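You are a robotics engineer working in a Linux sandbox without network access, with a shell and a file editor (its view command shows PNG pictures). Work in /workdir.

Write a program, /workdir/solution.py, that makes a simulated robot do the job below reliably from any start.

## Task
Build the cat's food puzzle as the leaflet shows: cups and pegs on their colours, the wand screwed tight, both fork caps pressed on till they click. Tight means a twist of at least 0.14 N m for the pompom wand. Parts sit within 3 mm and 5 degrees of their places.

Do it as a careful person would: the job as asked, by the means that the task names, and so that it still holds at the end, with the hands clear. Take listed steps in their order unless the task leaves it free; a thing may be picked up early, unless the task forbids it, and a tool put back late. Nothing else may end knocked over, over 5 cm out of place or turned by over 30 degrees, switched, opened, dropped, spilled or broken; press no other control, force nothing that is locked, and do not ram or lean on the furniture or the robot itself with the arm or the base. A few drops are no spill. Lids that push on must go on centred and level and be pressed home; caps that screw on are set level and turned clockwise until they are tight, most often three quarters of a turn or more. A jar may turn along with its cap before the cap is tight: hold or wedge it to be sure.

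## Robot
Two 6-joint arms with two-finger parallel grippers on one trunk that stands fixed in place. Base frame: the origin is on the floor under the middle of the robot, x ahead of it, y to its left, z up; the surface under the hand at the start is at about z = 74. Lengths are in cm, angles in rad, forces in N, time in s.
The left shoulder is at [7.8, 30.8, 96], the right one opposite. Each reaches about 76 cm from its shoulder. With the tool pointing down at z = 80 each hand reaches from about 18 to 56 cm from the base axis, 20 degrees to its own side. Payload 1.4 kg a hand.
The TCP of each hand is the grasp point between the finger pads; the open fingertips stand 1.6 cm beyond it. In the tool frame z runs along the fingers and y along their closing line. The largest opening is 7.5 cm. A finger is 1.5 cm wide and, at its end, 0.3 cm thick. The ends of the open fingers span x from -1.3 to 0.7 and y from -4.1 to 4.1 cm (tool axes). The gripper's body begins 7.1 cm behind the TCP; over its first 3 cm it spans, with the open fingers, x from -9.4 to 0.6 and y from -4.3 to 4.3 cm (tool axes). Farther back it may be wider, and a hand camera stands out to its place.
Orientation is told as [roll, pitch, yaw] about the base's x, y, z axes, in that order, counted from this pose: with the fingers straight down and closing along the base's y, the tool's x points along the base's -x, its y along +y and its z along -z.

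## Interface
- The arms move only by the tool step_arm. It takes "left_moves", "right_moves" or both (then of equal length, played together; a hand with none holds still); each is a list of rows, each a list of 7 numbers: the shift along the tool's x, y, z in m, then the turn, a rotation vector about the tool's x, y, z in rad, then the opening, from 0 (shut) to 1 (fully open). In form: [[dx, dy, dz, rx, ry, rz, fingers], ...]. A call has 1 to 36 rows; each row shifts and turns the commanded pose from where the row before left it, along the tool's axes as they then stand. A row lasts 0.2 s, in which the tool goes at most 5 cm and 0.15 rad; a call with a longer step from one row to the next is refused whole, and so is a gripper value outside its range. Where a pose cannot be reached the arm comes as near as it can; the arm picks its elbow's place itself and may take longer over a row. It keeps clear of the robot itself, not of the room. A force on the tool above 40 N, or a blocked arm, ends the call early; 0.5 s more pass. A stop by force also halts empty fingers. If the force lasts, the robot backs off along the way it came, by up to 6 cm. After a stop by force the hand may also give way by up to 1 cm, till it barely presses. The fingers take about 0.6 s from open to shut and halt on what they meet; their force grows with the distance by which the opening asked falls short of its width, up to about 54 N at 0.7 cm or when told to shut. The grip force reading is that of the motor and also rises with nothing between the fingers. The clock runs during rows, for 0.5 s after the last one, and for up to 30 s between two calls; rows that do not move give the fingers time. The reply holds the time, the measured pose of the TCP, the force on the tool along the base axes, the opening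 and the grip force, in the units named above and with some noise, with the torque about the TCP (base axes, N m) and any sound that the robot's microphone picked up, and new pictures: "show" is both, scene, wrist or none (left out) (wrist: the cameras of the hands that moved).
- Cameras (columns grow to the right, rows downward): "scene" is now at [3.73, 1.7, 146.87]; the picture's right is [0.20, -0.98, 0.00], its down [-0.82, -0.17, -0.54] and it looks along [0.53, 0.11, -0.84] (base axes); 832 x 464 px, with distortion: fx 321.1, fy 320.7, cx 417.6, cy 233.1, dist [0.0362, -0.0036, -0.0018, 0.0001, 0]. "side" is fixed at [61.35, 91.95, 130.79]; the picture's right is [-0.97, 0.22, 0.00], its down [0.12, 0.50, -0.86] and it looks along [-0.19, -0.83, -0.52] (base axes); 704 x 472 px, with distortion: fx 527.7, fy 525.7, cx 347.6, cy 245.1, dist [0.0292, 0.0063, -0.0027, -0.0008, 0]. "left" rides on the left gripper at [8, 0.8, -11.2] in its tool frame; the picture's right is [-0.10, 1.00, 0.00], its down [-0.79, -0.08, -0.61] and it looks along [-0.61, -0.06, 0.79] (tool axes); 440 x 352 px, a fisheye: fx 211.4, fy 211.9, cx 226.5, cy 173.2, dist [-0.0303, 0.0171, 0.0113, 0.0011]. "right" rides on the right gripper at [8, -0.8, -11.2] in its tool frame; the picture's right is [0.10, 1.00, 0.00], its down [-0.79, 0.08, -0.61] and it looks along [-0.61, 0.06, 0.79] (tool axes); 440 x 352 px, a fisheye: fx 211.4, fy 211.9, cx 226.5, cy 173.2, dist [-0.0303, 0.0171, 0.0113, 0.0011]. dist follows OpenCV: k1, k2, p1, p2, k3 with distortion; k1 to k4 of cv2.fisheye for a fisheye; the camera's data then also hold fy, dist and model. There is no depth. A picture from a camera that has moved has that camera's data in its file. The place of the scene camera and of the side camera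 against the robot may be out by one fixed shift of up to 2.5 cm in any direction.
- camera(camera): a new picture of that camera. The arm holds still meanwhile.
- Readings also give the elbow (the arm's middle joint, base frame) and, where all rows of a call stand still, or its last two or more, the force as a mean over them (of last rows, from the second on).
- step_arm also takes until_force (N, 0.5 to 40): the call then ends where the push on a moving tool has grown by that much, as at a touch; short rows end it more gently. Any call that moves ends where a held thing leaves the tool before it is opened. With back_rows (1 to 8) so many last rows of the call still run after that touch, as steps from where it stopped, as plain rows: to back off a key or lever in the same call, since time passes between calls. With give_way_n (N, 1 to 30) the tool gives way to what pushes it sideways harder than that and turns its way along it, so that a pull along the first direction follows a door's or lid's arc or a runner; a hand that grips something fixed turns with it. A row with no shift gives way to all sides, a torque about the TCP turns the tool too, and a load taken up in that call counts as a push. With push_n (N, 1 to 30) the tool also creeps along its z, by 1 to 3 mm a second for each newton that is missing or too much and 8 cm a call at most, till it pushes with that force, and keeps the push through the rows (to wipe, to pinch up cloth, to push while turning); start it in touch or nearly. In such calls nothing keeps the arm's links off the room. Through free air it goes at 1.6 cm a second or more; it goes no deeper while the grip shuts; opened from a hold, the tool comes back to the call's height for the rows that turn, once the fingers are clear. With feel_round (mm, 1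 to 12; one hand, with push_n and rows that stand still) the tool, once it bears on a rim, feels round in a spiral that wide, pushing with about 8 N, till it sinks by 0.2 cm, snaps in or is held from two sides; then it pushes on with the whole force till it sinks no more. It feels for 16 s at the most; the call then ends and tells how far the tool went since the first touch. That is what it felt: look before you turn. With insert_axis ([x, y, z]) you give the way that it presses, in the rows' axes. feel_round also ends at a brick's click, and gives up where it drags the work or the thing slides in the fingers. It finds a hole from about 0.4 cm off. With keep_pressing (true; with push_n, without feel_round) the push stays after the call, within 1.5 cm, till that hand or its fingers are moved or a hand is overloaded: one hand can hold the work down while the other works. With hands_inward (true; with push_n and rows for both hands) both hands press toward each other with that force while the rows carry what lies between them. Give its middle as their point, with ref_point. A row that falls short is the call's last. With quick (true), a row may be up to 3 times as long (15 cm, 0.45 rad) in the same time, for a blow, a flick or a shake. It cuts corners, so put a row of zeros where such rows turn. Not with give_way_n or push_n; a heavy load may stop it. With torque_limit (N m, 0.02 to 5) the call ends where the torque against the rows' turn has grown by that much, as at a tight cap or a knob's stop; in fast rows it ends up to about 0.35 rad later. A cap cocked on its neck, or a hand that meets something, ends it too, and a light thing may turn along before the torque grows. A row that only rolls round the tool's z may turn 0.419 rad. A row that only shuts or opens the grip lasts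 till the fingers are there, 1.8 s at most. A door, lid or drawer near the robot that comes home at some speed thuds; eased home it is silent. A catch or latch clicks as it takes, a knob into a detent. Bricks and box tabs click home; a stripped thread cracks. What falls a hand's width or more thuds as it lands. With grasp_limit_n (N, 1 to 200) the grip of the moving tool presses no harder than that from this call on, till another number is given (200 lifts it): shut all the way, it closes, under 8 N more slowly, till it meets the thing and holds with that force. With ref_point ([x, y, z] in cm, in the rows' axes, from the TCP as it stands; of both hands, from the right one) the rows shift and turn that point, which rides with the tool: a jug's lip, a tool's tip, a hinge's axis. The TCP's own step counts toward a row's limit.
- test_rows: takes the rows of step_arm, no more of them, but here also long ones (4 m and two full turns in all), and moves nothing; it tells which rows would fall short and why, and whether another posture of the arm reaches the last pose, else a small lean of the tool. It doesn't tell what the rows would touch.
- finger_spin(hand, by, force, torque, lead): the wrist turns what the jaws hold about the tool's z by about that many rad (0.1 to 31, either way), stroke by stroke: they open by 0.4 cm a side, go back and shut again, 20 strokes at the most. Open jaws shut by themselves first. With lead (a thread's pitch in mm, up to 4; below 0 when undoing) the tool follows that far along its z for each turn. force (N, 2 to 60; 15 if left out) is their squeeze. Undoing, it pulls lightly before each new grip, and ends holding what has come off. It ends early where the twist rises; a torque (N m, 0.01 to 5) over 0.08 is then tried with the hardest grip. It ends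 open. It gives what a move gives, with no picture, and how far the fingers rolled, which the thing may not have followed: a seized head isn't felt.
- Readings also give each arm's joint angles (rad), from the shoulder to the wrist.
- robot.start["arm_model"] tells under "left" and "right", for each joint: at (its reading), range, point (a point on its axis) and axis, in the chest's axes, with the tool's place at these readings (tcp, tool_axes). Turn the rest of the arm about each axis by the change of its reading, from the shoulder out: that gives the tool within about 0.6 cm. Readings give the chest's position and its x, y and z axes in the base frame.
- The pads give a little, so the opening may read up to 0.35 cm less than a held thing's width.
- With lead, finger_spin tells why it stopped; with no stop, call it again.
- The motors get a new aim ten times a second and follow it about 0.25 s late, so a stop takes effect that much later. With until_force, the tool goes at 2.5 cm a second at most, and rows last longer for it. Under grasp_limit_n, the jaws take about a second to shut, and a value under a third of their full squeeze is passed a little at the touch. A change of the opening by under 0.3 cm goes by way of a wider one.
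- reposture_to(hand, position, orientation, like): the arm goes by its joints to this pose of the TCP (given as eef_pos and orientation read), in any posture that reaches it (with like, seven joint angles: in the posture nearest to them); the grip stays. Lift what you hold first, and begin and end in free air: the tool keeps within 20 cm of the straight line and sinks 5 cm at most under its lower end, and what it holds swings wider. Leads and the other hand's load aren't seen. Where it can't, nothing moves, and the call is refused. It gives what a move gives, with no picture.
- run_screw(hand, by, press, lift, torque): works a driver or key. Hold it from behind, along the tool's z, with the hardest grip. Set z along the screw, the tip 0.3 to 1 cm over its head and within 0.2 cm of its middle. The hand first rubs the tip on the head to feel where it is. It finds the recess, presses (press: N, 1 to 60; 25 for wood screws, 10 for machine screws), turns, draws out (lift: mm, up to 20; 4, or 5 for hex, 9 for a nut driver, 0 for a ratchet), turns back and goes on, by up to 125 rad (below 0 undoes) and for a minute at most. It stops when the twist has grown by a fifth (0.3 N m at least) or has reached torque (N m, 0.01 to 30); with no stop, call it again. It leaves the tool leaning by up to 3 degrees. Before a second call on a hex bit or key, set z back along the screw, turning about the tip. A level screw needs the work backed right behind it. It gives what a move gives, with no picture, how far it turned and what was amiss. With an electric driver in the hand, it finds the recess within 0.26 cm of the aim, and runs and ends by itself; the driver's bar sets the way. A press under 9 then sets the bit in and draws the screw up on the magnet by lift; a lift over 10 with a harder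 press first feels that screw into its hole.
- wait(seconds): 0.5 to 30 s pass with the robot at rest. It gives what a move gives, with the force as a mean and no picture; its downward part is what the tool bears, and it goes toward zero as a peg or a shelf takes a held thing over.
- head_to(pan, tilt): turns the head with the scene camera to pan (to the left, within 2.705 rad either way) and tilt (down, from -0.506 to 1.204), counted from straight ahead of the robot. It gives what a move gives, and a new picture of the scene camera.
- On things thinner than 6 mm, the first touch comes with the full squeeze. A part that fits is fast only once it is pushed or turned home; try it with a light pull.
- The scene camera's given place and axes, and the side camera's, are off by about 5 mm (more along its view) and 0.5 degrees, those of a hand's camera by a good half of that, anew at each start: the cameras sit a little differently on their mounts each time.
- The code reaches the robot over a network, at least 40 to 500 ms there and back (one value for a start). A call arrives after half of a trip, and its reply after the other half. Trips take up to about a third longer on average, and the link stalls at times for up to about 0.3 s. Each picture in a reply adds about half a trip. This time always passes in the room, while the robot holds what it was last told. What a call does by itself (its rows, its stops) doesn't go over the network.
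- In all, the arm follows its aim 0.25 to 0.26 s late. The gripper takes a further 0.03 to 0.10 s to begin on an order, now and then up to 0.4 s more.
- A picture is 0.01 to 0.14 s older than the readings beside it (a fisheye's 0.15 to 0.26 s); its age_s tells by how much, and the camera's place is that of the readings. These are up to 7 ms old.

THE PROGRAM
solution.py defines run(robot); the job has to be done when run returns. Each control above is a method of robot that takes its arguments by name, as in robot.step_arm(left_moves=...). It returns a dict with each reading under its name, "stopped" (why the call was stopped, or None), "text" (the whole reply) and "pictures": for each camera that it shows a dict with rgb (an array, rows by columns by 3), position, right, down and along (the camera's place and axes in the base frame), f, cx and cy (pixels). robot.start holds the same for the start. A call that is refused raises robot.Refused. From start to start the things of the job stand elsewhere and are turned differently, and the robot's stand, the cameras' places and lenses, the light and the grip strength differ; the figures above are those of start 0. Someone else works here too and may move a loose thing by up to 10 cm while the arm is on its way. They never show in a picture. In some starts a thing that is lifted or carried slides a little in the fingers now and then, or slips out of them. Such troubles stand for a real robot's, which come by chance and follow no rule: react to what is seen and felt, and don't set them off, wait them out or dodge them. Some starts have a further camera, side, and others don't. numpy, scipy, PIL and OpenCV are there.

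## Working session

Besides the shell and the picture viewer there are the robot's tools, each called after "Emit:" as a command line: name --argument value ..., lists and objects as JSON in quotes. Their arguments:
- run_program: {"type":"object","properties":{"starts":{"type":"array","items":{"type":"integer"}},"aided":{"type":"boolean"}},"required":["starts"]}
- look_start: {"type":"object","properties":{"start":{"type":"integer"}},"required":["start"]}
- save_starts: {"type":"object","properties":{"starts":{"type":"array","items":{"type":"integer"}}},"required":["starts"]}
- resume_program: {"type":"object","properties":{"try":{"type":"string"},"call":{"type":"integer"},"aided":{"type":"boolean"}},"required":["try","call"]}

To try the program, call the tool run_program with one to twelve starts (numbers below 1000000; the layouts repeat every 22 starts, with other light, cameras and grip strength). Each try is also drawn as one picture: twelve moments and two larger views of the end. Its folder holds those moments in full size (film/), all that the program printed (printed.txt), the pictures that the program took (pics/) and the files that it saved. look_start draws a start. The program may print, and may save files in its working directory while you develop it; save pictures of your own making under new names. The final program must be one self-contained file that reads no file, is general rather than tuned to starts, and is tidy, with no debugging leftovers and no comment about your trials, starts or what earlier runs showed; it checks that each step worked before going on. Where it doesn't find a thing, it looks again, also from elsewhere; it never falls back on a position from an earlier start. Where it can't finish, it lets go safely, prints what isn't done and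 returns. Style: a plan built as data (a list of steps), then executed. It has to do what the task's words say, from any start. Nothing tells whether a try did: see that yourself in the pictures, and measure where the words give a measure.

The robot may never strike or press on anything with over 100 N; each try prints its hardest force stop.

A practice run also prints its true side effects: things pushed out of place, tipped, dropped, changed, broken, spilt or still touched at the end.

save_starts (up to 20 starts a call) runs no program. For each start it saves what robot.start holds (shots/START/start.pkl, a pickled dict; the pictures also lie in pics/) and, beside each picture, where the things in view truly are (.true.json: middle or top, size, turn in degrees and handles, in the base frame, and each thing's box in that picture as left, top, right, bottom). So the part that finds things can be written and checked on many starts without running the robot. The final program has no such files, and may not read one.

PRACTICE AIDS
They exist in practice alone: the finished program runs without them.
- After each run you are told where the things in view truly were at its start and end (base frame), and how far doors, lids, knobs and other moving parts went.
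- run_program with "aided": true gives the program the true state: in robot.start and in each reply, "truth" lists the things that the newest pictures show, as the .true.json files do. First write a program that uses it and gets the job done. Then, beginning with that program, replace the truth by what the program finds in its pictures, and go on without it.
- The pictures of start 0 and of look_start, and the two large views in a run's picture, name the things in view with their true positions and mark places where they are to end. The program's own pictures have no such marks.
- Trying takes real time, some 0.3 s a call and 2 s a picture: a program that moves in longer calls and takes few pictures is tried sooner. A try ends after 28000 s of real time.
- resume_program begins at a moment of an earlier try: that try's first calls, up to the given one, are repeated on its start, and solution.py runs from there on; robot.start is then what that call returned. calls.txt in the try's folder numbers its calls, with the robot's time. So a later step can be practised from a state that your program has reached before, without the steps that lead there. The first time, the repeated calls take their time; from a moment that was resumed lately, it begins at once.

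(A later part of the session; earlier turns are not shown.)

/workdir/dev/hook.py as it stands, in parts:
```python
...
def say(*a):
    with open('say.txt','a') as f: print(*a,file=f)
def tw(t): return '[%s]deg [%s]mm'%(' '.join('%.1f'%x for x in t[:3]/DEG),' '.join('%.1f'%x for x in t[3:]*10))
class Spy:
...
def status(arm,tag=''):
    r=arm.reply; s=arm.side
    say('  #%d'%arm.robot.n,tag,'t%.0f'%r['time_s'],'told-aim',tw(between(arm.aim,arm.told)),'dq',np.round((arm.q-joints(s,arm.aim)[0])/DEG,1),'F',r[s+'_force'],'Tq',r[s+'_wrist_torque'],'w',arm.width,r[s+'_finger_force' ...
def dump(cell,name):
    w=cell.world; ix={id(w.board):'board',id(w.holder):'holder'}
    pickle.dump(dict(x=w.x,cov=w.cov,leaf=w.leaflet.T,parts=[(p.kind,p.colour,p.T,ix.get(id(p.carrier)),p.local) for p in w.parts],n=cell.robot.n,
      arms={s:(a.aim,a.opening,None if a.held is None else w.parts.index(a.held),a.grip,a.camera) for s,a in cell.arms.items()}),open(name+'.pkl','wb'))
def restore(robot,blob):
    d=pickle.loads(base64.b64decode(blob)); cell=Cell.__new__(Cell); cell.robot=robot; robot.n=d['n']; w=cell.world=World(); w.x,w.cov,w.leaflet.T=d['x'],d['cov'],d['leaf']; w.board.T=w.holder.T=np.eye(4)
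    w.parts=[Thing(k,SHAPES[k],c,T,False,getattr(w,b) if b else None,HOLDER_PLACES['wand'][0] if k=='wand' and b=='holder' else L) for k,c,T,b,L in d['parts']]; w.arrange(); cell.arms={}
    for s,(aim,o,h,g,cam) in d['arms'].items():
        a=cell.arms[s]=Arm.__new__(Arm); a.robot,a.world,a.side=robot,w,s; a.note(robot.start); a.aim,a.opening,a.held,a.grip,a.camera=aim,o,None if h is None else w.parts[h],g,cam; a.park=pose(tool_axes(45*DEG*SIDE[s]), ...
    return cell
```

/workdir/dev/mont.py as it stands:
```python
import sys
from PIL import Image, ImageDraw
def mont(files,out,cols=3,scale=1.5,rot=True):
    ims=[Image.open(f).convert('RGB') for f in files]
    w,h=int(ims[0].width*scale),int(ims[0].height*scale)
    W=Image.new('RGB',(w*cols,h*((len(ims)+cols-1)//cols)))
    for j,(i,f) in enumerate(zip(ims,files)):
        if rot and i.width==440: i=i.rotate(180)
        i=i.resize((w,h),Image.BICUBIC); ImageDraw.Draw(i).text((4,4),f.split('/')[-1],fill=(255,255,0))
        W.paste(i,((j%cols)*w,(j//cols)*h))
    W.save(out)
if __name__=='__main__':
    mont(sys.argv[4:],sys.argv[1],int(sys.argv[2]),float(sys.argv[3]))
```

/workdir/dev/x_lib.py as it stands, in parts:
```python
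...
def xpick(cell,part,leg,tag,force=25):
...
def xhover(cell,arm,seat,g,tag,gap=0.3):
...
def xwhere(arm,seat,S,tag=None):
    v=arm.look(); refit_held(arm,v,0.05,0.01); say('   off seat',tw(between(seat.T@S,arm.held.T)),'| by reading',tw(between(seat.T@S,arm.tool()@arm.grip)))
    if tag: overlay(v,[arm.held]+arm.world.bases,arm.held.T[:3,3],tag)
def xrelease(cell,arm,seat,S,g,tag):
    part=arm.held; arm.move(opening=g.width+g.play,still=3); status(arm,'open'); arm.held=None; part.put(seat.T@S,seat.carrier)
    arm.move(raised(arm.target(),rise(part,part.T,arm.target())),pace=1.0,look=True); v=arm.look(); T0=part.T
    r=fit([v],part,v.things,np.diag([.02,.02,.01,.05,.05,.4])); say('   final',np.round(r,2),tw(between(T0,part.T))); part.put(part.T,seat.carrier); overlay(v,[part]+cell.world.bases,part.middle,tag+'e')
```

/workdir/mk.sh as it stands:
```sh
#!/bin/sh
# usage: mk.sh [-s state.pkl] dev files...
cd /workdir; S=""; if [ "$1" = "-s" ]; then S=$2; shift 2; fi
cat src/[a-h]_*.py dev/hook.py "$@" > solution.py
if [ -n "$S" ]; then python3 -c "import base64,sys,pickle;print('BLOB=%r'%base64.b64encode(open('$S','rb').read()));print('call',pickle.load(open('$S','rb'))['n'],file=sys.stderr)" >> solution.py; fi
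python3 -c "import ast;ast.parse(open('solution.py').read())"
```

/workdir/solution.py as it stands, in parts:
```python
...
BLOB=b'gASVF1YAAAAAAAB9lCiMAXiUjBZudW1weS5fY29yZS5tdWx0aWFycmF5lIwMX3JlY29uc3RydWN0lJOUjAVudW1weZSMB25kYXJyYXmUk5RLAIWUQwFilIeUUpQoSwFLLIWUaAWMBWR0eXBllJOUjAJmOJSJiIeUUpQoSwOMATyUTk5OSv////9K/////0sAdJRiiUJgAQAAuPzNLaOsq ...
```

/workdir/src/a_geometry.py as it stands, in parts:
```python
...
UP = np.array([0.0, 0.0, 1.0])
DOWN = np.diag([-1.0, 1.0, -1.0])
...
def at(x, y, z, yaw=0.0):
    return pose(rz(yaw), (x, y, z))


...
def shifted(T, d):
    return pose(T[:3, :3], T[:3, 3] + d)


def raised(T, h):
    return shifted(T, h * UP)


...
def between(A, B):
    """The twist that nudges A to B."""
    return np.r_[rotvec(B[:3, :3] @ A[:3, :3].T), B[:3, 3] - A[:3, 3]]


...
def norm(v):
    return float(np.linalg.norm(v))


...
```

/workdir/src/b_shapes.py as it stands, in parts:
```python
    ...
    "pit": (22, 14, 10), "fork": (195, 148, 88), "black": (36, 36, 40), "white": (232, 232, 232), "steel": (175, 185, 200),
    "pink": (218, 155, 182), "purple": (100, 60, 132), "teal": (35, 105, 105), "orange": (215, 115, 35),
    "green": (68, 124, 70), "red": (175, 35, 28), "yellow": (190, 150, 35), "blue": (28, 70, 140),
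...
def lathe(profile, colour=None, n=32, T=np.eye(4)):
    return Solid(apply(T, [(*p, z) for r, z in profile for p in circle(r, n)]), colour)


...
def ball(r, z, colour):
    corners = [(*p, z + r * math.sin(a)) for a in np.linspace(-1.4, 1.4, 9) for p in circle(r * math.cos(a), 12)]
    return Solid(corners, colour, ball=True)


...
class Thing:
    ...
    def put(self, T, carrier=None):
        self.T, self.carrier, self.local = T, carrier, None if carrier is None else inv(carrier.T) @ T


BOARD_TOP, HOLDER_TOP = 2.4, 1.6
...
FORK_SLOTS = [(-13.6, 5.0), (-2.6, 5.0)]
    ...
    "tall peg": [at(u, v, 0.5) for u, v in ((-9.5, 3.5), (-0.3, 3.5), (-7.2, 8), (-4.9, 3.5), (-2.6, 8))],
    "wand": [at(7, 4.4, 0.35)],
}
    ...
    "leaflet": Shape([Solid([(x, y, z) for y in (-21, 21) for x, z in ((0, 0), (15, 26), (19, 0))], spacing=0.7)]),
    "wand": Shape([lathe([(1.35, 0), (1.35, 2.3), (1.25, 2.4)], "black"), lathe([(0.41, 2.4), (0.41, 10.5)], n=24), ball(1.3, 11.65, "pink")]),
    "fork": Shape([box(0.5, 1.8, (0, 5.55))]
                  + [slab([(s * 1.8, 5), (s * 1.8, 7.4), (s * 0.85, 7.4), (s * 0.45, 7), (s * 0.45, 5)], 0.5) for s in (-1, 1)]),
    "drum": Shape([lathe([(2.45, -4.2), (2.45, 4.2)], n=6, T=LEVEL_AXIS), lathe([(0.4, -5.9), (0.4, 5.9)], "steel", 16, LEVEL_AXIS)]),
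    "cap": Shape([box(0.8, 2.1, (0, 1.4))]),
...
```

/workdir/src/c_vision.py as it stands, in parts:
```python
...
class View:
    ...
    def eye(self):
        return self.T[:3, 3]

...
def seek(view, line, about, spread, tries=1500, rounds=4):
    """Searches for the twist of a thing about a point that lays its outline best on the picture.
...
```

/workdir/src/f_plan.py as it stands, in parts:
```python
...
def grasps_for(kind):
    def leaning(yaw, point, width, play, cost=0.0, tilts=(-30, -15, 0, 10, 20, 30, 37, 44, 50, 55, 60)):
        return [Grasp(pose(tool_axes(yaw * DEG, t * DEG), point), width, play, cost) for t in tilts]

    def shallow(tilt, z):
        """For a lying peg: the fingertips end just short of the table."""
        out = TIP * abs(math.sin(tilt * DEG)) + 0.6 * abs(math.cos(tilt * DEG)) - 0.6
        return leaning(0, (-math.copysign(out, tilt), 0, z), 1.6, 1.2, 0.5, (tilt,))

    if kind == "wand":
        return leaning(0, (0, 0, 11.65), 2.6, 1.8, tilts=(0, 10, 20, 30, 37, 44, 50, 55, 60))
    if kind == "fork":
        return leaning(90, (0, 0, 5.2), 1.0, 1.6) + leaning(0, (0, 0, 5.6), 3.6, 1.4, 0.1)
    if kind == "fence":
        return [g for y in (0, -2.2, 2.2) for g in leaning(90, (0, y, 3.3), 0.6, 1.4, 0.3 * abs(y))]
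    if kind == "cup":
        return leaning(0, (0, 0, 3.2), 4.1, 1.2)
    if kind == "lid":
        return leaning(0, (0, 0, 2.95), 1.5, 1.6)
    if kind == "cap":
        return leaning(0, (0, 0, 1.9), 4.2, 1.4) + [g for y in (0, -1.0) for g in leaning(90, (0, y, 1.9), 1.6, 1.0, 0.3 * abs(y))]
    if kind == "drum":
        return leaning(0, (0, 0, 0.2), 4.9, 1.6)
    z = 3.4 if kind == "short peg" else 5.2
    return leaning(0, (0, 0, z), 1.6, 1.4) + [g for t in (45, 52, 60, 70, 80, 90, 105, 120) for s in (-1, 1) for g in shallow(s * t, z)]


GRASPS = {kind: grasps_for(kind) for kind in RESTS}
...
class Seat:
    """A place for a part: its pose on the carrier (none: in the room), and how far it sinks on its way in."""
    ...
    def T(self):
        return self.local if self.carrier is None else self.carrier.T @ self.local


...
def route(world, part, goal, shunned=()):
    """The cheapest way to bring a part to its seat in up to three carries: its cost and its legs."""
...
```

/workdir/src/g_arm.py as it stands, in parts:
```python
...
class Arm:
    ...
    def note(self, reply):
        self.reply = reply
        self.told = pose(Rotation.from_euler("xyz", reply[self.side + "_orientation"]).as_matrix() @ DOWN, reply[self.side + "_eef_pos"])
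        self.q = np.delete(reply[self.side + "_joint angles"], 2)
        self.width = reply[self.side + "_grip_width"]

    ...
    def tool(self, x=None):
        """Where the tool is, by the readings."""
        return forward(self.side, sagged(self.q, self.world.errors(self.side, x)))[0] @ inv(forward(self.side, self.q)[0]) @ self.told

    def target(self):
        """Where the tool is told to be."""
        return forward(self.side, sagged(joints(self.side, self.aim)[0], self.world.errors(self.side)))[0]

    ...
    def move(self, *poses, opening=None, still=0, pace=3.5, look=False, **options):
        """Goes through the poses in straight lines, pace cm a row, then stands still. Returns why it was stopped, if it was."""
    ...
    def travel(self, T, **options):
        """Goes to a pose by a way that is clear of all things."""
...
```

View /workdir/v/a.png

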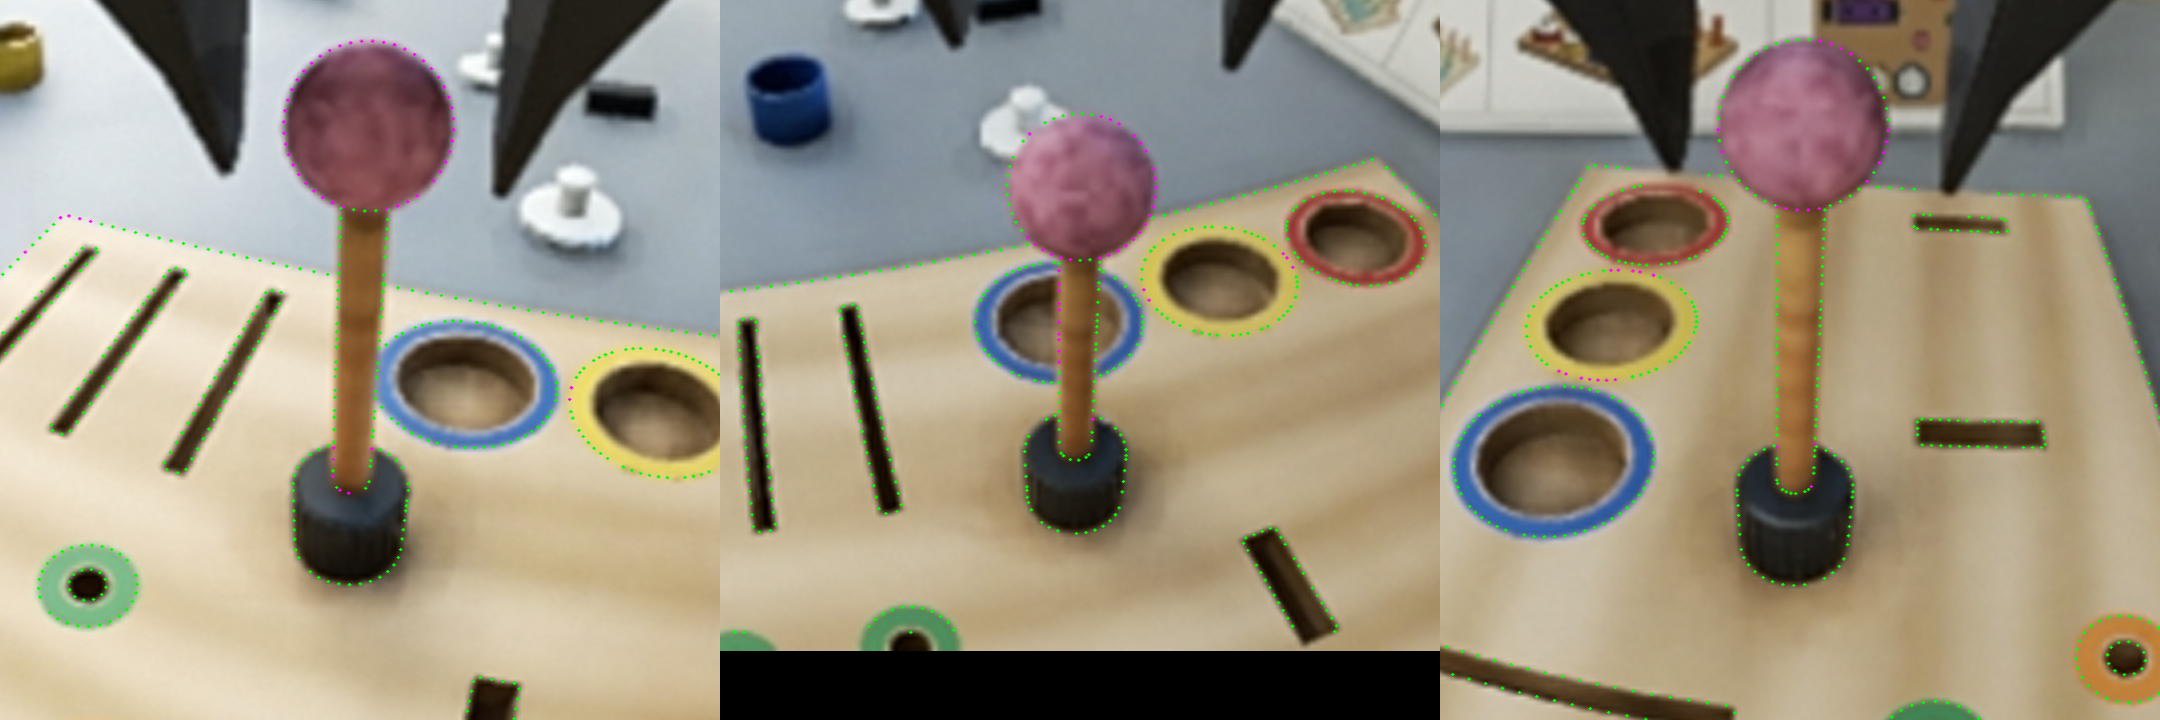

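```bash
cd /workdir && python3 - <<'EOF'
s=open('src/b_shapes.py').read()
s=s.replace('"wand": [at(7, 4.4, 0.35)]','"wand": [at(7, 4.4, 0.4)]').replace('"pink": (218, 155, 182)','"pink": (190, 112, 145)')
s=s.replace('lathe([(1.35, 0), (1.35, 2.3), (1.25, 2.4)], "black"), lathe([(0.41, 2.4), (0.41, 10.5)], n=24), ball(1.3, 11.65, "pink")','lathe([(1.32, 0), (1.32, 2.35), (1.17, 2.5)], "black"), lathe([(0.41, 2.5), (0.41, 10.3)], n=24), ball(1.36, 11.5, "pink")')
open('src/b_shapes.py','w').write(s)
s=open('src/f_plan.py').read()
s=s.replace('(0, 0, 11.65), 2.6','(0, 0, 11.5), 2.7')
open('src/f_plan.py','w').write(s)
EOF
cat > dev/x4.py <<'EOF'
def run(robot):
    cell=restore(Spy(robot),BLOB); W=cell.world; B=BOARD_TOP
    try:
        done=[]
        for i,(k,L,d) in enumerate([('fork',at(*FORK_SLOTS[0],B-1.2),1.2),('fork',at(*FORK_SLOTS[1],B-1.2),1.2),('drum',at(-8.1,5,B-1.2+5.95),1.9),('cap',at(*FORK_SLOTS[1],B-1.2+6.6),1.2)]):
            seat=Seat(L,W.board,d); part=[p for p in W.parts if p.kind==k and p not in done][-1]; tag='%d'%i; done.append(part)
            cost,legs=route(W,part,seat); leg=legs[0]; g=leg.grasp
            if len(legs)>1: say('skip',k); break
            arm=xpick(cell,part,leg,tag,force=30); S,v=xhover(cell,arm,seat,g,tag); dump(cell,'hover%d'%i)
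            z=lambda: say('     off',tw(between(seat.T@S,arm.tool()@arm.grip)))
            down=lambda:(-UP@arm.aim[:3,:3]).tolist()
            if i==0:
                arm.move(shifted(arm.target(),0.25*seat.T[:3,0]),still=2); status(arm,'aside'); z()
                arm.move(still=3,push_n=10,feel_round=4,insert_axis=down()); status(arm,'feel'); z()
                arm.aim=arm.told; arm.move(still=3); status(arm,'still'); z()
            elif i==1:
                arm.move(raised(arm.target(),-2.2),pace=0.3,until_force=6); status(arm,'until'); z()
                arm.move(still=3); status(arm,'still'); z()
                try: arm.move(still=8,push_n=10,insert_axis=down()); status(arm,'push'); z()
                except robot.Refused as e: say('refused',e)
                arm.aim=arm.told; arm.move(still=3); status(arm,'still'); z()
            else:
                for j in range(14):
                    arm.move(raised(arm.target(),-0.3),pace=0.15,still=2); status(arm,'down'); z()
                    if arm.reply[arm.side+'_force'][2]>(4 if i==2 else 12): break
            xwhere(arm,seat,S,tag+'d'); dump(cell,'down%d'%i)
            if i>1: arm.move(arm.tool(),pace=0.3,still=2); status(arm,'ease')
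            xrelease(cell,arm,seat,S,g,tag); part.put(seat.T@S,W.board); dump(cell,'done%d'%i)
    except Exception: say(traceback.format_exc())
EOF
./mk.sh -s runs/011_start9/wanded.pkl dev/x_lib.py dev/x4.py; sed -i "s/HOLDER_PLACES\['wand'\]\[0\] if k=='wand' and b=='holder' else L/L/" dev/hook.py; sed -i "s/'chest','head','stopped'/'chest','head','stopped','right joints','left joints'/" dev/hook.py
```

```text
call 109
```

Emit:
resume_program --try "011_start9" --call 109

```text
start 9: the program ran to its end; ended at 611 s after 93 calls; force stops 0; side effects: none; picture: runs/012_start9/film.png
truly, at the start (base frame, cm): puzzle board middle [47.0, 5.7, 75.6], turned 170.0 degrees; treat cup middle [21.9, 22.3, 75.5], turned -97.0 degrees; cup lid middle [53.5, 24.8, 75.5], turned 125.0 degrees; treat cup middle [22.2, 36.0, 75.5], turned -3.0 degrees; cup lid middle [51.1, 40.5, 75.5], turned 34.0 degrees; treat cup middle [43.4, 31.3, 75.5], turned 55.0 degrees; cup lid middle [74.1, 36.0, 75.5], turned -109.0 degrees; wavy fence middle [44.0, -12.9, 76.6], turned -99.0 degrees; wavy fence middle [43.3, -16.8, 76.6], turned -99.0 degrees; wavy fence middle [42.7, -20.8, 76.6], turned -99.0 degrees; tall peg middle [56.4, -17.2, 77.9], turned -99.0 degrees; tall peg middle [52.4, -14.2, 77.9], turned -99.0 degrees; tall peg middle [50.9, -23.3, 77.9], turned -99.0 degrees; short peg middle [32.6, -28.3, 74.8], turned -103.0 degrees; short peg middle [59.9, -43.0, 76.2], turned -89.0 degrees; drum fork middle [41.9, -25.7, 78.1], turned -99.0 degrees
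truly, at the end (base frame, cm): puzzle board middle [47.0, 5.7, 75.6], turned 170.0 degrees; treat cup middle [21.9, 22.3, 75.5], turned -97.0 degrees; cup lid middle [53.5, 24.8, 75.5], turned 125.0 degrees; treat cup middle [22.2, 36.0, 75.5], turned -3.0 degrees; cup lid middle [51.1, 40.5, 75.5], turned 34.0 degrees; treat cup middle [43.4, 31.3, 75.5], turned 55.0 degrees; cup lid middle [74.1, 36.0, 75.5], turned -109.0 degrees; wavy fence middle [44.0, -12.9, 76.6], turned -99.0 degrees; wavy fence middle [43.3, -16.8, 76.6], turned -99.0 degrees; wavy fence middle [42.7, -20.8, 76.6], turned -99.0 degrees; tall peg middle [56.4, -17.2, 77.9], turned -99.0 degrees; tall peg middle [52.4, -14.2, 77.9], turned -99.0 degrees; tall peg middle [50.9, -23.3, 77.9], turned -99.0 degrees; short peg middle [32.6, -28.3, 74.8], turned -103.0 degrees; short peg middle [59.9, -43.0, 76.2], turned -89.0 degrees; drum fork middle [48.2, -2.4, 78.4], turned -14.0 degrees
```

```bash
cd /workdir; grep -v -E ' pre | hover |^   err' runs/012_start9/say.txt | cut -c1-500 | sed 's/ dq \[[^]]*\]//'; python3 dev/mont.py v/m.png 5 0.9 runs/012_start9/o_*.jpg
```

```text
PICK fork right tilt 44 [ 38.92 -31.93  80.  ] room 4.4
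   part [ 0.37 25.  ] [0.0 0.0 -0.0]deg [-1.3 0.2 0.0]mm err [-0.5 0.2 1.3]deg [7.1 -1.2 -43.6]mm [(61, 148), (105, 167)]
   part [ 0.48 38.  ] [0.0 0.0 0.0]deg [-0.4 -0.1 0.0]mm err [-0.1 -0.6 0.0]deg [1.4 0.5 -0.1]mm [(2, 24), (89, 152)]
   part [ 0.44 32.  ] [0.0 0.0 0.0]deg [0.5 -0.1 0.0]mm err [0.1 -0.1 0.2]deg [-0.2 0.9 1.2]mm [(4, 28), (87, 149)]
  #115 shut t391 told-aim [0.4 0.2 -1.0]deg [-8.1 0.9 -0.8]mm F [-0.6, -0.2, -0.6] Tq [-0.03, 0.0, -0.02] w 3.54 31.7 
   held [ 0.26 11.  ] [0.4 -0.2 -0.0]deg [0.2 0.4 0.2]mm score 0.18 [(2, 36), (93, 161)]
  #116 up t393 told-aim [0.4 -0.0 -1.0]deg [-8.4 0.9 -1.5]mm F [2.4, 0.1, -0.6] Tq [-0.01, 0.0, 0.02] w 3.54 31.6 
   held [ 0.45 40.  ] [-0.3 0.1 0.0]deg [-0.3 -1.3 0.3]mm score 0.38 [(22, 72), (102, 166)]
PLACE cost 0.6 [58.55 -3.76 80.63] room 4.8
   held [ 0.81 71.  ] [-0.1 -0.3 0.1]deg [0.6 -0.1 0.1]mm score 0.80 [(190, 190), (38, 42)]
   held [ 0.65 57.  ] [-0.1 0.2 0.1]deg [-0.4 0.0 -0.6]mm score 0.65 [(161, 162), (40, 44)]
   held [ 0.62 55.  ] [-0.0 -0.1 0.0]deg [0.1 -0.0 -0.1]mm score 0.60 [(175, 176), (39, 43)]
   held [ 0.63 57.  ] [-0.0 -0.1 0.0]deg [0.1 -0.0 -0.0]mm score 0.61 [(167, 167), (38, 42)]
   held [ 0.82 74.  ] [0.0 0.3 0.0]deg [-0.6 0.1 -0.2]mm score 0.77 [(157, 158), (40, 44)]
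  #124 aside t421 told-aim [0.0 -0.1 -1.0]deg [-1.9 -3.1 0.1]mm F [1.6, 1.2, 0.8] Tq [-0.01, -0.01, 0.02] w 3.54 31.0 
     off [-0.2 0.5 0.3]deg [-3.9 1.5 11.7]mm
  #125 feel t424 told-aim [0.0 0.0 0.0]deg [0.0 0.0 0.0]mm F [-0.4, 0.4, 4.4] Tq [0.05, 0.08, -0.02] w 3.54 31.2 STOP stopped in row 3 (right hand): it sank and bears again, or is held from two sides; the commanded pose is now the measured one the right tool went since the first touch: [0.27, 0.13, -1.38]
     off [-1.1 -1.0 -0.3]deg [2.3 -0.3 -3.3]mm
  #126 still t426 told-aim [0.0 0.0 0.0]deg [0.0 0.0 -0.1]mm F [-1.1, -0.5, 3.2] Tq [0.06, 0.09, 0.01] w 3.54 31.3 
     off [-1.1 -1.0 -0.3]deg [2.3 -0.3 -3.4]mm
   held [ 0.78 46.  ] [0.2 0.1 0.1]deg [-0.3 0.2 0.1]mm score 0.77 [(167, 170), (40, 44)]
   off seat [-1.1 -0.9 -0.2]deg [1.7 -0.3 -2.6]mm | by reading [-0.9 -0.9 -0.3]deg [1.9 -0.2 -3.3]mm
  #128 open t428 told-aim [0.2 -0.0 -0.1]deg [-1.1 -0.5 -2.7]mm F [1.1, 0.2, 0.6] Tq [-0.01, 0.03, -0.03] w 5.04 0.0 
   final [ 0.61 58.  ] [-0.6 0.2 0.0]deg [0.0 0.1 -1.3]mm
PICK fork right tilt 37 [ 39.99 -26.94  79.6 ] room 8.1
   part [ 0.91 67.  ] [0.0 0.0 -0.2]deg [-0.1 -1.3 0.0]mm err [-0.3 -0.2 -0.5]deg [-0.5 -1.9 -45.9]mm [(60, 124), (56, 164)]
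   part [ 0.56 31.  ] [0.0 0.0 0.0]deg [0.1 1.0 0.0]mm err [0.1 0.1 0.2]deg [0.8 1.5 0.1]mm [(11, 75), (61, 139)]
   part [ 0.81 59.  ] [0.0 0.0 -0.1]deg [-0.2 -0.3 0.0]mm err [-0.3 -0.2 -0.3]deg [-0.6 -0.5 0.2]mm [(13, 78), (57, 139)]
  #134 shut t448 told-aim [0.4 0.2 0.2]deg [-0.2 0.1 -3.5]mm F [0.0, 1.1, 0.3] Tq [0.0, 0.0, -0.02] w 0.97 31.9 
   held [ 0.92 22.  ] [-0.0 0.4 -0.3]deg [-0.8 -0.0 0.0]mm score 0.77 [(12, 78), (58, 147)]
  #135 up t451 told-aim [0.4 0.5 0.2]deg [-0.5 -0.1 -4.2]mm F [-0.2, 0.0, -0.5] Tq [0.04, -0.01, 0.01] w 0.97 31.9 
   held [ 0.82 42.  ] [0.0 0.2 -0.2]deg [-0.4 0.0 0.1]mm score 0.72 [(49, 108), (77, 170)]
PLACE cost 0.6 [47.86 -1.15 80.37] room 10.1
   held [ 0.41 21.  ] [0.1 -0.2 0.2]deg [0.5 0.2 0.1]mm score 0.44 [(486, 606), (0, 0)]
   held [ 0.54 27.  ] [-0.1 -0.2 -0.1]deg [0.1 -0.2 -0.1]mm score 0.53 [(439, 570), (0, 0)]
  #139 until t464 told-aim [0.0 0.0 0.0]deg [0.0 0.0 0.0]mm F [-0.1, -0.1, 1.2] Tq [0.04, 0.02, 0.01] w 0.97 32.1 STOP stopped in row 5 (right hand): the force on the tool changed by as much as was asked; the commanded pose now lies on the row's line, as far along as the tool got
     off [0.4 -0.2 0.1]deg [-1.7 2.8 10.4]mm
  #140 still t465 told-aim [0.1 -0.0 0.0]deg [0.0 0.2 0.0]mm F [-0.2, -1.1, -0.3] Tq [0.02, 0.0, -0.03] w 0.97 32.0 
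     off [0.5 -0.2 0.1]deg [-1.7 3.1 10.3]mm
  #141 push t468 told-aim [0.3 0.2 0.0]deg [-0.2 0.6 -2.7]mm F [-2.1, -3.6, 12.1] Tq [-0.04, 0.09, -0.04] w 0.97 32.4 
     off [0.7 -0.0 0.1]deg [-2.0 3.7 7.7]mm
  #142 still t469 told-aim [0.1 -0.0 0.1]deg [0.2 0.2 0.1]mm F [-2.5, -3.3, 9.8] Tq [-0.04, 0.1, 0.01] w 0.97 31.6 
     off [0.8 -0.0 0.2]deg [-1.8 4.0 7.8]mm
   held [ 0.61 19.  ] [0.0 0.1 0.0]deg [-0.2 0.0 -0.0]mm score 0.57 [(425, 569), (0, 0)]
   off seat [0.8 -0.2 -0.1]deg [0.8 2.3 8.9]mm | by reading [0.8 0.0 0.1]deg [-1.7 4.1 7.8]mm
  #144 open t472 told-aim [0.0 0.2 0.1]deg [-0.3 -0.1 -5.3]mm F [-0.1, 0.4, 0.9] Tq [0.0, 0.05, -0.02] w 2.63 0.0 
   final [0.09 7.  ] [-0.3 -1.6 -0.0]deg [-0.3 0.0 1.2]mm
PICK drum left tilt 37 [37.85 56.75 76.32] room 5.5
   part [ 0.37 53.  ] [0.0 0.0 3.0]deg [0.4 3.9 0.0]mm err [-0.1 0.1 2.7]deg [0.3 4.1 -46.8]mm [(30, 134), (0, 7)]
   part [ 0.43 45.  ] [0.0 0.0 -0.5]deg [-0.5 6.9 0.0]mm err [-0.4 0.0 -0.2]deg [-2.7 4.8 0.4]mm [(24, 51), (0, 6)]
   part [ 0.58 57.  ] [0.0 0.0 -0.8]deg [-0.2 0.1 0.0]mm err [-0.1 -0.1 -1.0]deg [0.3 -0.5 1.7]mm [(21, 46), (0, 5)]
  #152 shut t502 told-aim [-0.1 -0.3 0.1]deg [1.0 -0.7 -1.0]mm F [0.0, -0.6, 0.5] Tq [-0.02, -0.02, -0.03] w 4.91 31.2 
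   held [ 0.6 49. ] [0.4 -0.1 -0.6]deg [-0.8 1.9 1.7]mm score 0.61 [(21, 47), (0, 5)]
  #153 up t504 told-aim [-0.3 -0.1 0.1]deg [0.5 -0.6 -1.8]mm F [0.0, -1.0, -0.5] Tq [0.0, 0.02, -0.02] w 4.91 31.1 
   held [ 0.69 56.  ] [0.4 -0.1 -0.4]deg [-0.5 0.4 0.4]mm score 0.64 [(36, 111), (0, 6)]
PLACE cost 0.4 [53.46 -2.73 80.97] room 5.7
   held [ 0.82 66.  ] [0.3 -0.1 -0.3]deg [-0.1 -0.2 0.1]mm score 0.75 [(153, 167), (88, 96)]
   held [ 0.75 46.  ] [0.2 0.1 -0.2]deg [-0.1 -0.1 -0.1]mm score 0.68 [(152, 170), (76, 89)]
   held [ 0.72 43.  ] [0.1 0.1 -0.1]deg [-0.0 -0.1 -0.1]mm score 0.66 [(147, 166), (81, 91)]
   held [ 0.72 43.  ] [0.0 0.0 -0.0]deg [-0.0 -0.0 -0.0]mm score 0.65 [(153, 166), (84, 96)]
   held [ 0.72 44.  ] [0.0 0.0 -0.0]deg [0.0 -0.0 -0.0]mm score 0.66 [(151, 165), (81, 94)]
  #160 down t529 told-aim [0.1 0.4 0.2]deg [-0.5 1.0 1.1]mm F [0.6, -0.2, -1.0] Tq [-0.01, -0.02, 0.02] w 4.9 30.7 
     off [0.0 0.3 0.3]deg [0.8 1.9 19.3]mm
  #161 down t530 told-aim [0.2 0.5 0.1]deg [-1.3 1.0 1.6]mm F [1.0, -1.2, -0.3] Tq [0.0, 0.02, 0.03] w 4.9 30.9 
     off [0.1 0.4 0.2]deg [-0.0 2.0 16.8]mm
  #162 down t532 told-aim [0.0 0.4 0.1]deg [-1.1 1.2 1.8]mm F [-0.2, 0.1, -0.8] Tq [0.0, -0.02, 0.05] w 4.9 31.4 
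     off [-0.1 0.3 0.2]deg [0.2 2.2 14.0]mm
  #163 down t533 told-aim [0.0 0.4 0.1]deg [-0.9 1.5 1.5]mm F [0.7, 0.2, -1.6] Tq [0.01, -0.01, 0.0] w 4.9 31.5 
     off [-0.1 0.3 0.2]deg [0.4 2.5 10.7]mm
  #164 down t535 told-aim [0.0 0.4 0.1]deg [-1.1 1.2 1.2]mm F [0.8, -0.4, -0.4] Tq [0.01, -0.06, -0.03] w 4.9 31.1 
     off [-0.1 0.3 0.2]deg [0.3 2.2 7.4]mm
  #165 down t536 told-aim [0.0 0.4 0.1]deg [-0.7 1.4 1.3]mm F [-1.1, 0.3, -0.9] Tq [-0.02, 0.02, 0.01] w 4.9 31.0 
     off [-0.1 0.3 0.2]deg [0.6 2.4 4.5]mm
  #166 down t537 told-aim [0.0 0.4 0.1]deg [-0.7 1.3 1.5]mm F [-0.4, -0.3, -0.9] Tq [0.02, 0.03, 0.03] w 4.9 31.1 
     off [-0.1 0.3 0.2]deg [0.6 2.3 1.7]mm
  #167 down t539 told-aim [0.1 0.3 0.1]deg [-0.2 1.0 2.2]mm F [-0.3, -0.1, -0.5] Tq [0.02, -0.03, 0.01] w 4.9 31.2 
     off [-0.1 0.2 0.3]deg [1.1 2.0 -0.6]mm
  #168 down t540 told-aim [-0.3 -0.2 0.2]deg [1.8 0.8 4.0]mm F [-0.2, -0.7, 1.3] Tq [-0.01, -0.04, 0.02] w 4.9 31.0 
     off [-0.4 -0.3 0.3]deg [3.0 1.6 -1.9]mm
  #169 down t542 told-aim [-0.4 -0.5 0.2]deg [3.1 -0.2 6.4]mm F [-0.6, 0.1, 2.0] Tq [0.0, -0.06, 0.02] w 4.9 31.0 
     off [-0.6 -0.6 0.3]deg [4.2 0.6 -2.5]mm
  #170 down t543 told-aim [-0.8 -1.3 0.3]deg [5.8 -1.9 8.3]mm F [-0.4, -0.4, 3.7] Tq [0.0, -0.16, 0.01] w 4.9 31.4 
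     off [-1.0 -1.4 0.4]deg [6.8 -1.2 -3.6]mm
  #171 down t544 told-aim [-0.8 -1.5 0.3]deg [6.3 -2.0 10.3]mm F [-2.9, 1.4, 5.6] Tq [-0.05, -0.21, 0.0] w 4.9 31.5 
     off [-1.0 -1.5 0.4]deg [7.3 -1.3 -4.6]mm
   held [ 0.52 11.  ] [-0.0 -0.1 0.0]deg [-0.0 -0.1 -0.2]mm score 0.42 [(159, 181), (65, 89)]
   off seat [-1.2 -1.8 0.4]deg [7.7 -2.7 -3.1]mm | by reading [-1.1 -1.7 0.5]deg [7.3 -1.6 -4.4]mm
  #173 ease t548 told-aim [0.1 0.0 0.1]deg [0.5 0.9 1.5]mm F [0.0, -0.2, 1.0] Tq [-0.01, -0.06, -0.03] w 4.9 31.2 
  #174 open t549 told-aim [-0.1 0.1 0.0]deg [0.9 1.2 1.0]mm F [0.7, 0.1, 0.0] Tq [0.0, 0.0, -0.03] w 6.5 0.0 
   final [ 0.42 39.  ] [-1.1 -2.3 -0.6]deg [0.1 0.0 -5.1]mm
PICK cap left tilt 20 [59.18 35.45 75.9 ] room 0.8
   part [ 0.94 60.  ] [0.0 0.0 0.1]deg [-2.5 4.3 0.0]mm err [0.1 0.4 -0.0]deg [-3.4 2.5 -32.0]mm [(0, 0), (0, 0)]
   part [ 0.89 59.  ] [0.0 0.0 1.0]deg [-0.4 0.9 0.0]mm err [0.2 0.0 0.9]deg [-0.5 2.2 -0.5]mm [(0, 0), (0, 0)]
   part [ 0.91 61.  ] [0.0 0.0 -0.1]deg [-0.1 0.8 0.0]mm err [-0.2 -0.4 0.2]deg [-0.2 0.9 0.2]mm [(0, 0), (0, 0)]
  #180 shut t570 told-aim [-0.2 -0.3 -0.1]deg [1.7 0.7 1.9]mm F [-0.6, -0.2, -0.2] Tq [0.01, -0.02, 0.02] w 4.14 26.4 
   held [ 0.6 25. ] [1.1 -0.1 -0.1]deg [0.1 0.5 0.9]mm score 0.73 [(0, 0), (0, 0)]
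  #181 up t572 told-aim [-0.2 -0.1 -0.1]deg [0.3 0.3 0.1]mm F [0.4, 0.9, 0.0] Tq [-0.02, 0.01, 0.01] w 4.14 25.9 
   held [ 0.98 41.  ] [1.6 -0.2 -0.0]deg [-0.0 -1.0 1.3]mm score 0.88 [(0, 0), (0, 0)]
PLACE cost 1.6 [47.78 -1.11 83.45] room 2.9
   held [ 0.88 37.  ] [-0.0 -0.2 -0.0]deg [-0.2 -0.0 0.2]mm score 0.79 [(204, 217), (158, 160)]
   held [ 0.64 27.  ] [-0.0 -0.1 -0.0]deg [-0.0 -0.0 0.2]mm score 0.53 [(197, 213), (147, 149)]
   held [ 0.48 20.  ] [-0.0 -0.1 0.0]deg [-0.1 -0.0 0.0]mm score 0.43 [(200, 221), (150, 152)]
   held [ 0.64 27.  ] [0.0 -0.1 -0.0]deg [-0.1 -0.0 0.1]mm score 0.57 [(191, 208), (146, 149)]
   held [ 0.5 21. ] [0.0 -0.1 -0.0]deg [-0.1 -0.0 0.1]mm score 0.44 [(203, 219), (154, 157)]
  #188 down t590 told-aim [-0.0 -0.3 0.1]deg [1.0 1.5 3.1]mm F [0.4, 0.2, -0.4] Tq [0.01, -0.03, 0.0] w 4.14 26.2 
     off [0.1 0.3 -0.4]deg [-2.1 -1.2 12.5]mm
  #189 down t591 told-aim [-0.0 -0.3 0.1]deg [1.2 1.8 3.3]mm F [-1.2, 1.0, -0.2] Tq [0.02, -0.01, 0.05] w 4.14 26.3 
     off [0.1 0.3 -0.4]deg [-2.0 -0.9 9.7]mm
  #190 down t593 told-aim [-0.0 -0.3 0.1]deg [0.9 1.5 2.6]mm F [-0.2, -0.3, -0.1] Tq [0.01, -0.01, 0.02] w 4.14 25.7 
     off [0.1 0.3 -0.4]deg [-2.2 -1.1 6.0]mm
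  #191 down t594 told-aim [-0.0 -0.3 -0.0]deg [1.0 1.1 3.1]mm F [-0.2, -0.1, 0.1] Tq [0.02, 0.03, -0.03] w 4.14 25.9 
     off [0.1 0.3 -0.5]deg [-2.1 -1.5 3.5]mm
  #192 down t596 told-aim [-0.0 -0.3 0.1]deg [1.4 1.3 2.6]mm F [0.4, -0.6, -0.6] Tq [0.01, -0.04, 0.01] w 4.14 25.8 
     off [0.1 0.3 -0.4]deg [-1.7 -1.3 0.0]mm
  #193 down t597 told-aim [0.1 -0.1 0.1]deg [0.6 2.0 1.4]mm F [1.5, -0.7, -0.2] Tq [-0.01, 0.01, 0.02] w 4.14 26.1 
     off [0.3 0.5 -0.4]deg [-2.6 -0.6 -4.1]mm
  #194 down t598 told-aim [0.0 -0.2 0.0]deg [1.0 1.8 1.9]mm F [-0.9, 1.2, 0.1] Tq [0.01, 0.0, -0.02] w 4.14 26.1 
     off [0.2 0.4 -0.4]deg [-2.2 -0.9 -6.6]mm
  #195 down t600 told-aim [-0.3 -0.8 0.0]deg [3.0 0.1 3.7]mm F [0.0, 0.5, 2.1] Tq [0.0, -0.01, 0.03] w 4.14 25.2 
     off [-0.1 -0.2 -0.4]deg [-0.0 -2.7 -7.9]mm
  #196 down t601 told-aim [-0.4 -1.1 0.1]deg [4.3 0.1 5.7]mm F [1.9, -2.0, 7.9] Tq [0.0, -0.05, -0.03] w 4.14 25.7 
     off [-0.3 -0.4 -0.4]deg [1.3 -2.8 -8.9]mm
  #197 down t603 told-aim [-0.5 -1.2 0.0]deg [4.0 -0.6 8.2]mm F [0.2, -0.5, 9.7] Tq [0.03, -0.08, 0.01] w 4.14 25.9 
     off [-0.3 -0.6 -0.5]deg [1.0 -3.5 -9.4]mm
  #198 down t604 told-aim [-0.6 -1.3 0.0]deg [4.6 -0.6 10.6]mm F [-0.9, -0.1, 13.4] Tq [0.02, -0.1, 0.01] w 4.14 26.1 
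     off [-0.5 -0.7 -0.4]deg [1.6 -3.6 -10.0]mm
   held [0.3 8. ] [0.0 -0.0 -0.0]deg [-0.1 0.1 -0.0]mm score 0.23 [(217, 243), (145, 148)]
   off seat [-0.6 -1.0 -0.4]deg [3.0 -3.7 -8.0]mm | by reading [-0.5 -0.8 -0.4]deg [2.0 -3.7 -9.7]mm
  #200 ease t607 told-aim [-0.1 -0.3 0.1]deg [1.2 0.3 2.4]mm F [-0.9, 1.4, -0.2] Tq [0.02, 0.01, 0.02] w 4.14 25.9 
  #201 open t609 told-aim [-0.1 -0.3 0.1]deg [0.4 0.4 0.8]mm F [1.1, -1.1, 0.4] Tq [0.0, -0.03, 0.03] w 5.56 0.1 
   final [0.09 6.  ] [0.2 -0.1 -0.0]deg [-0.0 0.0 -0.9]mm
```

View /workdir/v/m.png

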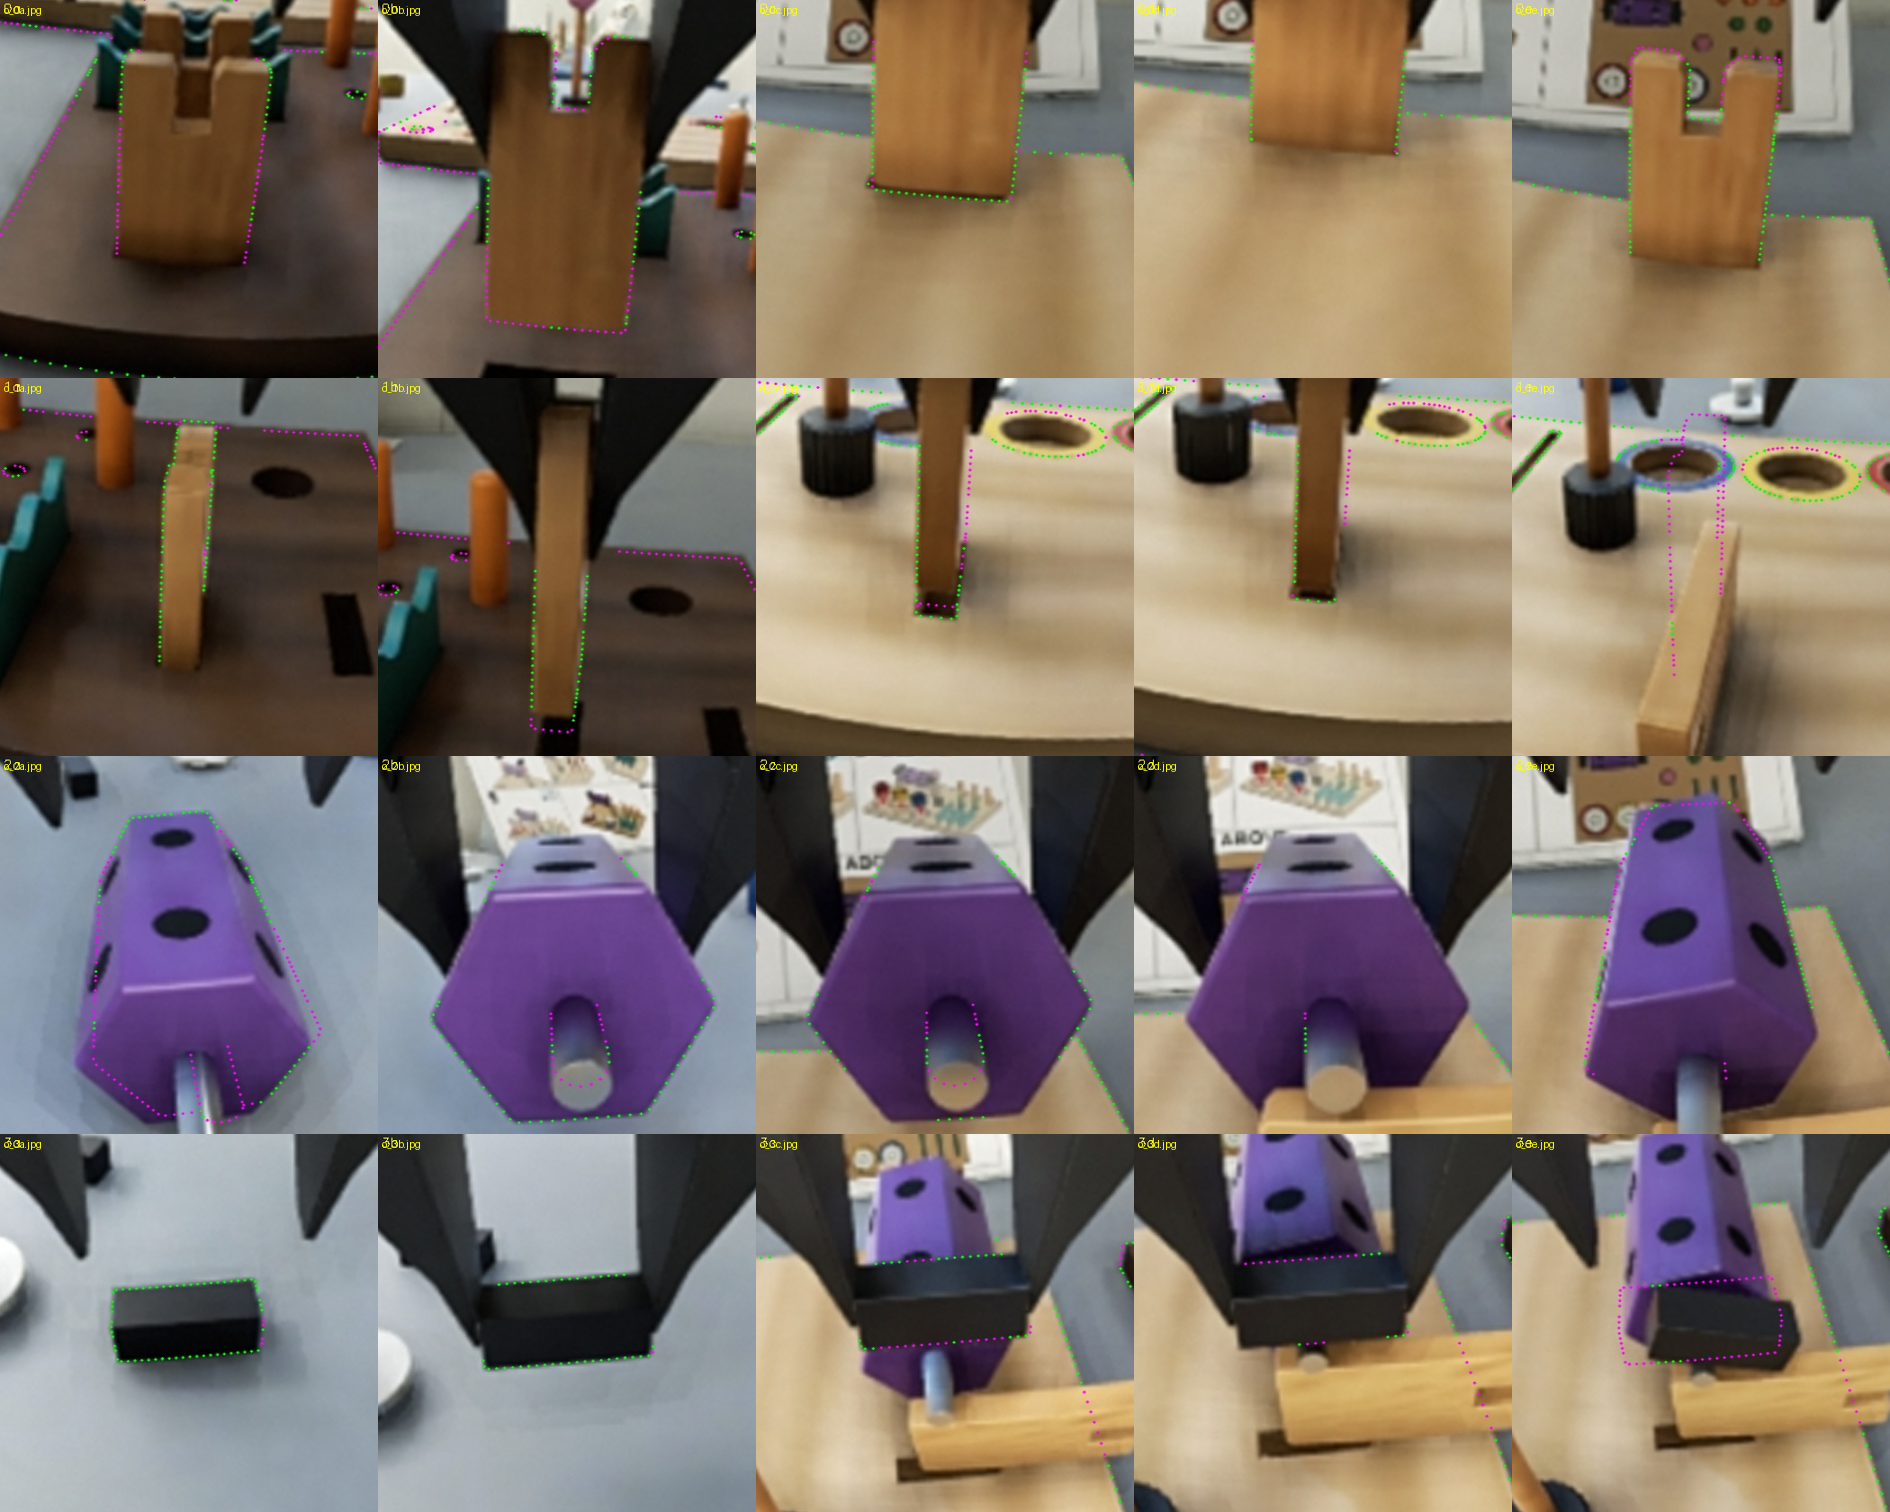

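```bash
cd /workdir
sed -i 's/lathe(\[(0.4, -5.9), (0.4, 5.9)\]/lathe([(0.4, -6.25), (0.4, 6.25)]/' src/b_shapes.py
cat >> dev/x_lib.py <<'EOF'
def xsync(arm):
    arm.note(arm.robot.reposture_to(hand=arm.side,position=arm.aim[:3,3].tolist(),orientation=Rotation.from_matrix(arm.aim[:3,:3]@DOWN).as_euler('xyz').tolist(),like=list(arm.reply[arm.side+'_joint angles']))); status(arm,'sync')
EOF
cat > dev/x4.py <<'EOF'
def run(robot):
    cell=restore(Spy(robot),BLOB); W=cell.world; B=BOARD_TOP
    try:
        done=[W.parts[2]]
        for i,(k,L,d) in enumerate([('fork',at(*FORK_SLOTS[0],B-1.2),1.2),('fork',at(*FORK_SLOTS[1],B-1.2),1.2),('drum',at(-8.1,5,B-1.2+5.95),1.9),('cap',at(*FORK_SLOTS[1],B-1.2+6.6),1.2)]):
            if i==0: continue
            seat=Seat(L,W.board,d); part=[p for p in W.parts if p.kind==k and p not in done][-1]; tag='%d'%i; done.append(part)
            if i==1:
                arm=cell.arms['right']; g=GRASPS['fork'][0]; S=min([np.eye(4),at(0,0,0,math.pi)],key=lambda S:norm(between(seat.T@S,part.T)[:3]))
            else:
                cost,legs=route(W,part,seat); leg=legs[0]; g=leg.grasp
                arm=xpick(cell,part,leg,tag,force=30); S,v=xhover(cell,arm,seat,g,tag); dump(cell,'hover%d'%i)
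            z=lambda: say('     off',tw(between(seat.T@S,arm.tool()@arm.grip)))
            down=lambda:(-UP@arm.aim[:3,:3]).tolist()
            if i==1:
                arm.move(still=3,push_n=10,feel_round=5,insert_axis=down()); status(arm,'feel'); z()
            else:
                for j in range(14):
                    arm.move(raised(arm.target(),-0.3),pace=0.15,still=2); status(arm,'down'); z()
                    if arm.reply[arm.side+'_force'][2]>(2.5 if i==2 else 12): break
            xwhere(arm,seat,S,tag+'d'); dump(cell,'down%d'%i)
            if part.T[2,3]-seat.T[2,3]>0.5: return
            if i>1: arm.move(arm.tool(),pace=0.3,still=2); status(arm,'ease')
            xrelease(cell,arm,seat,S,g,tag); part.put(seat.T@S,W.board)
            if i==1: xsync(arm); arm.travel(arm.park,still=2); status(arm,'parked')
            dump(cell,'done%d'%i)
    except Exception: say(traceback.format_exc())
EOF
./mk.sh -s runs/012_start9/hover1.pkl dev/x_lib.py dev/x4.py
```

```text
call 138
```

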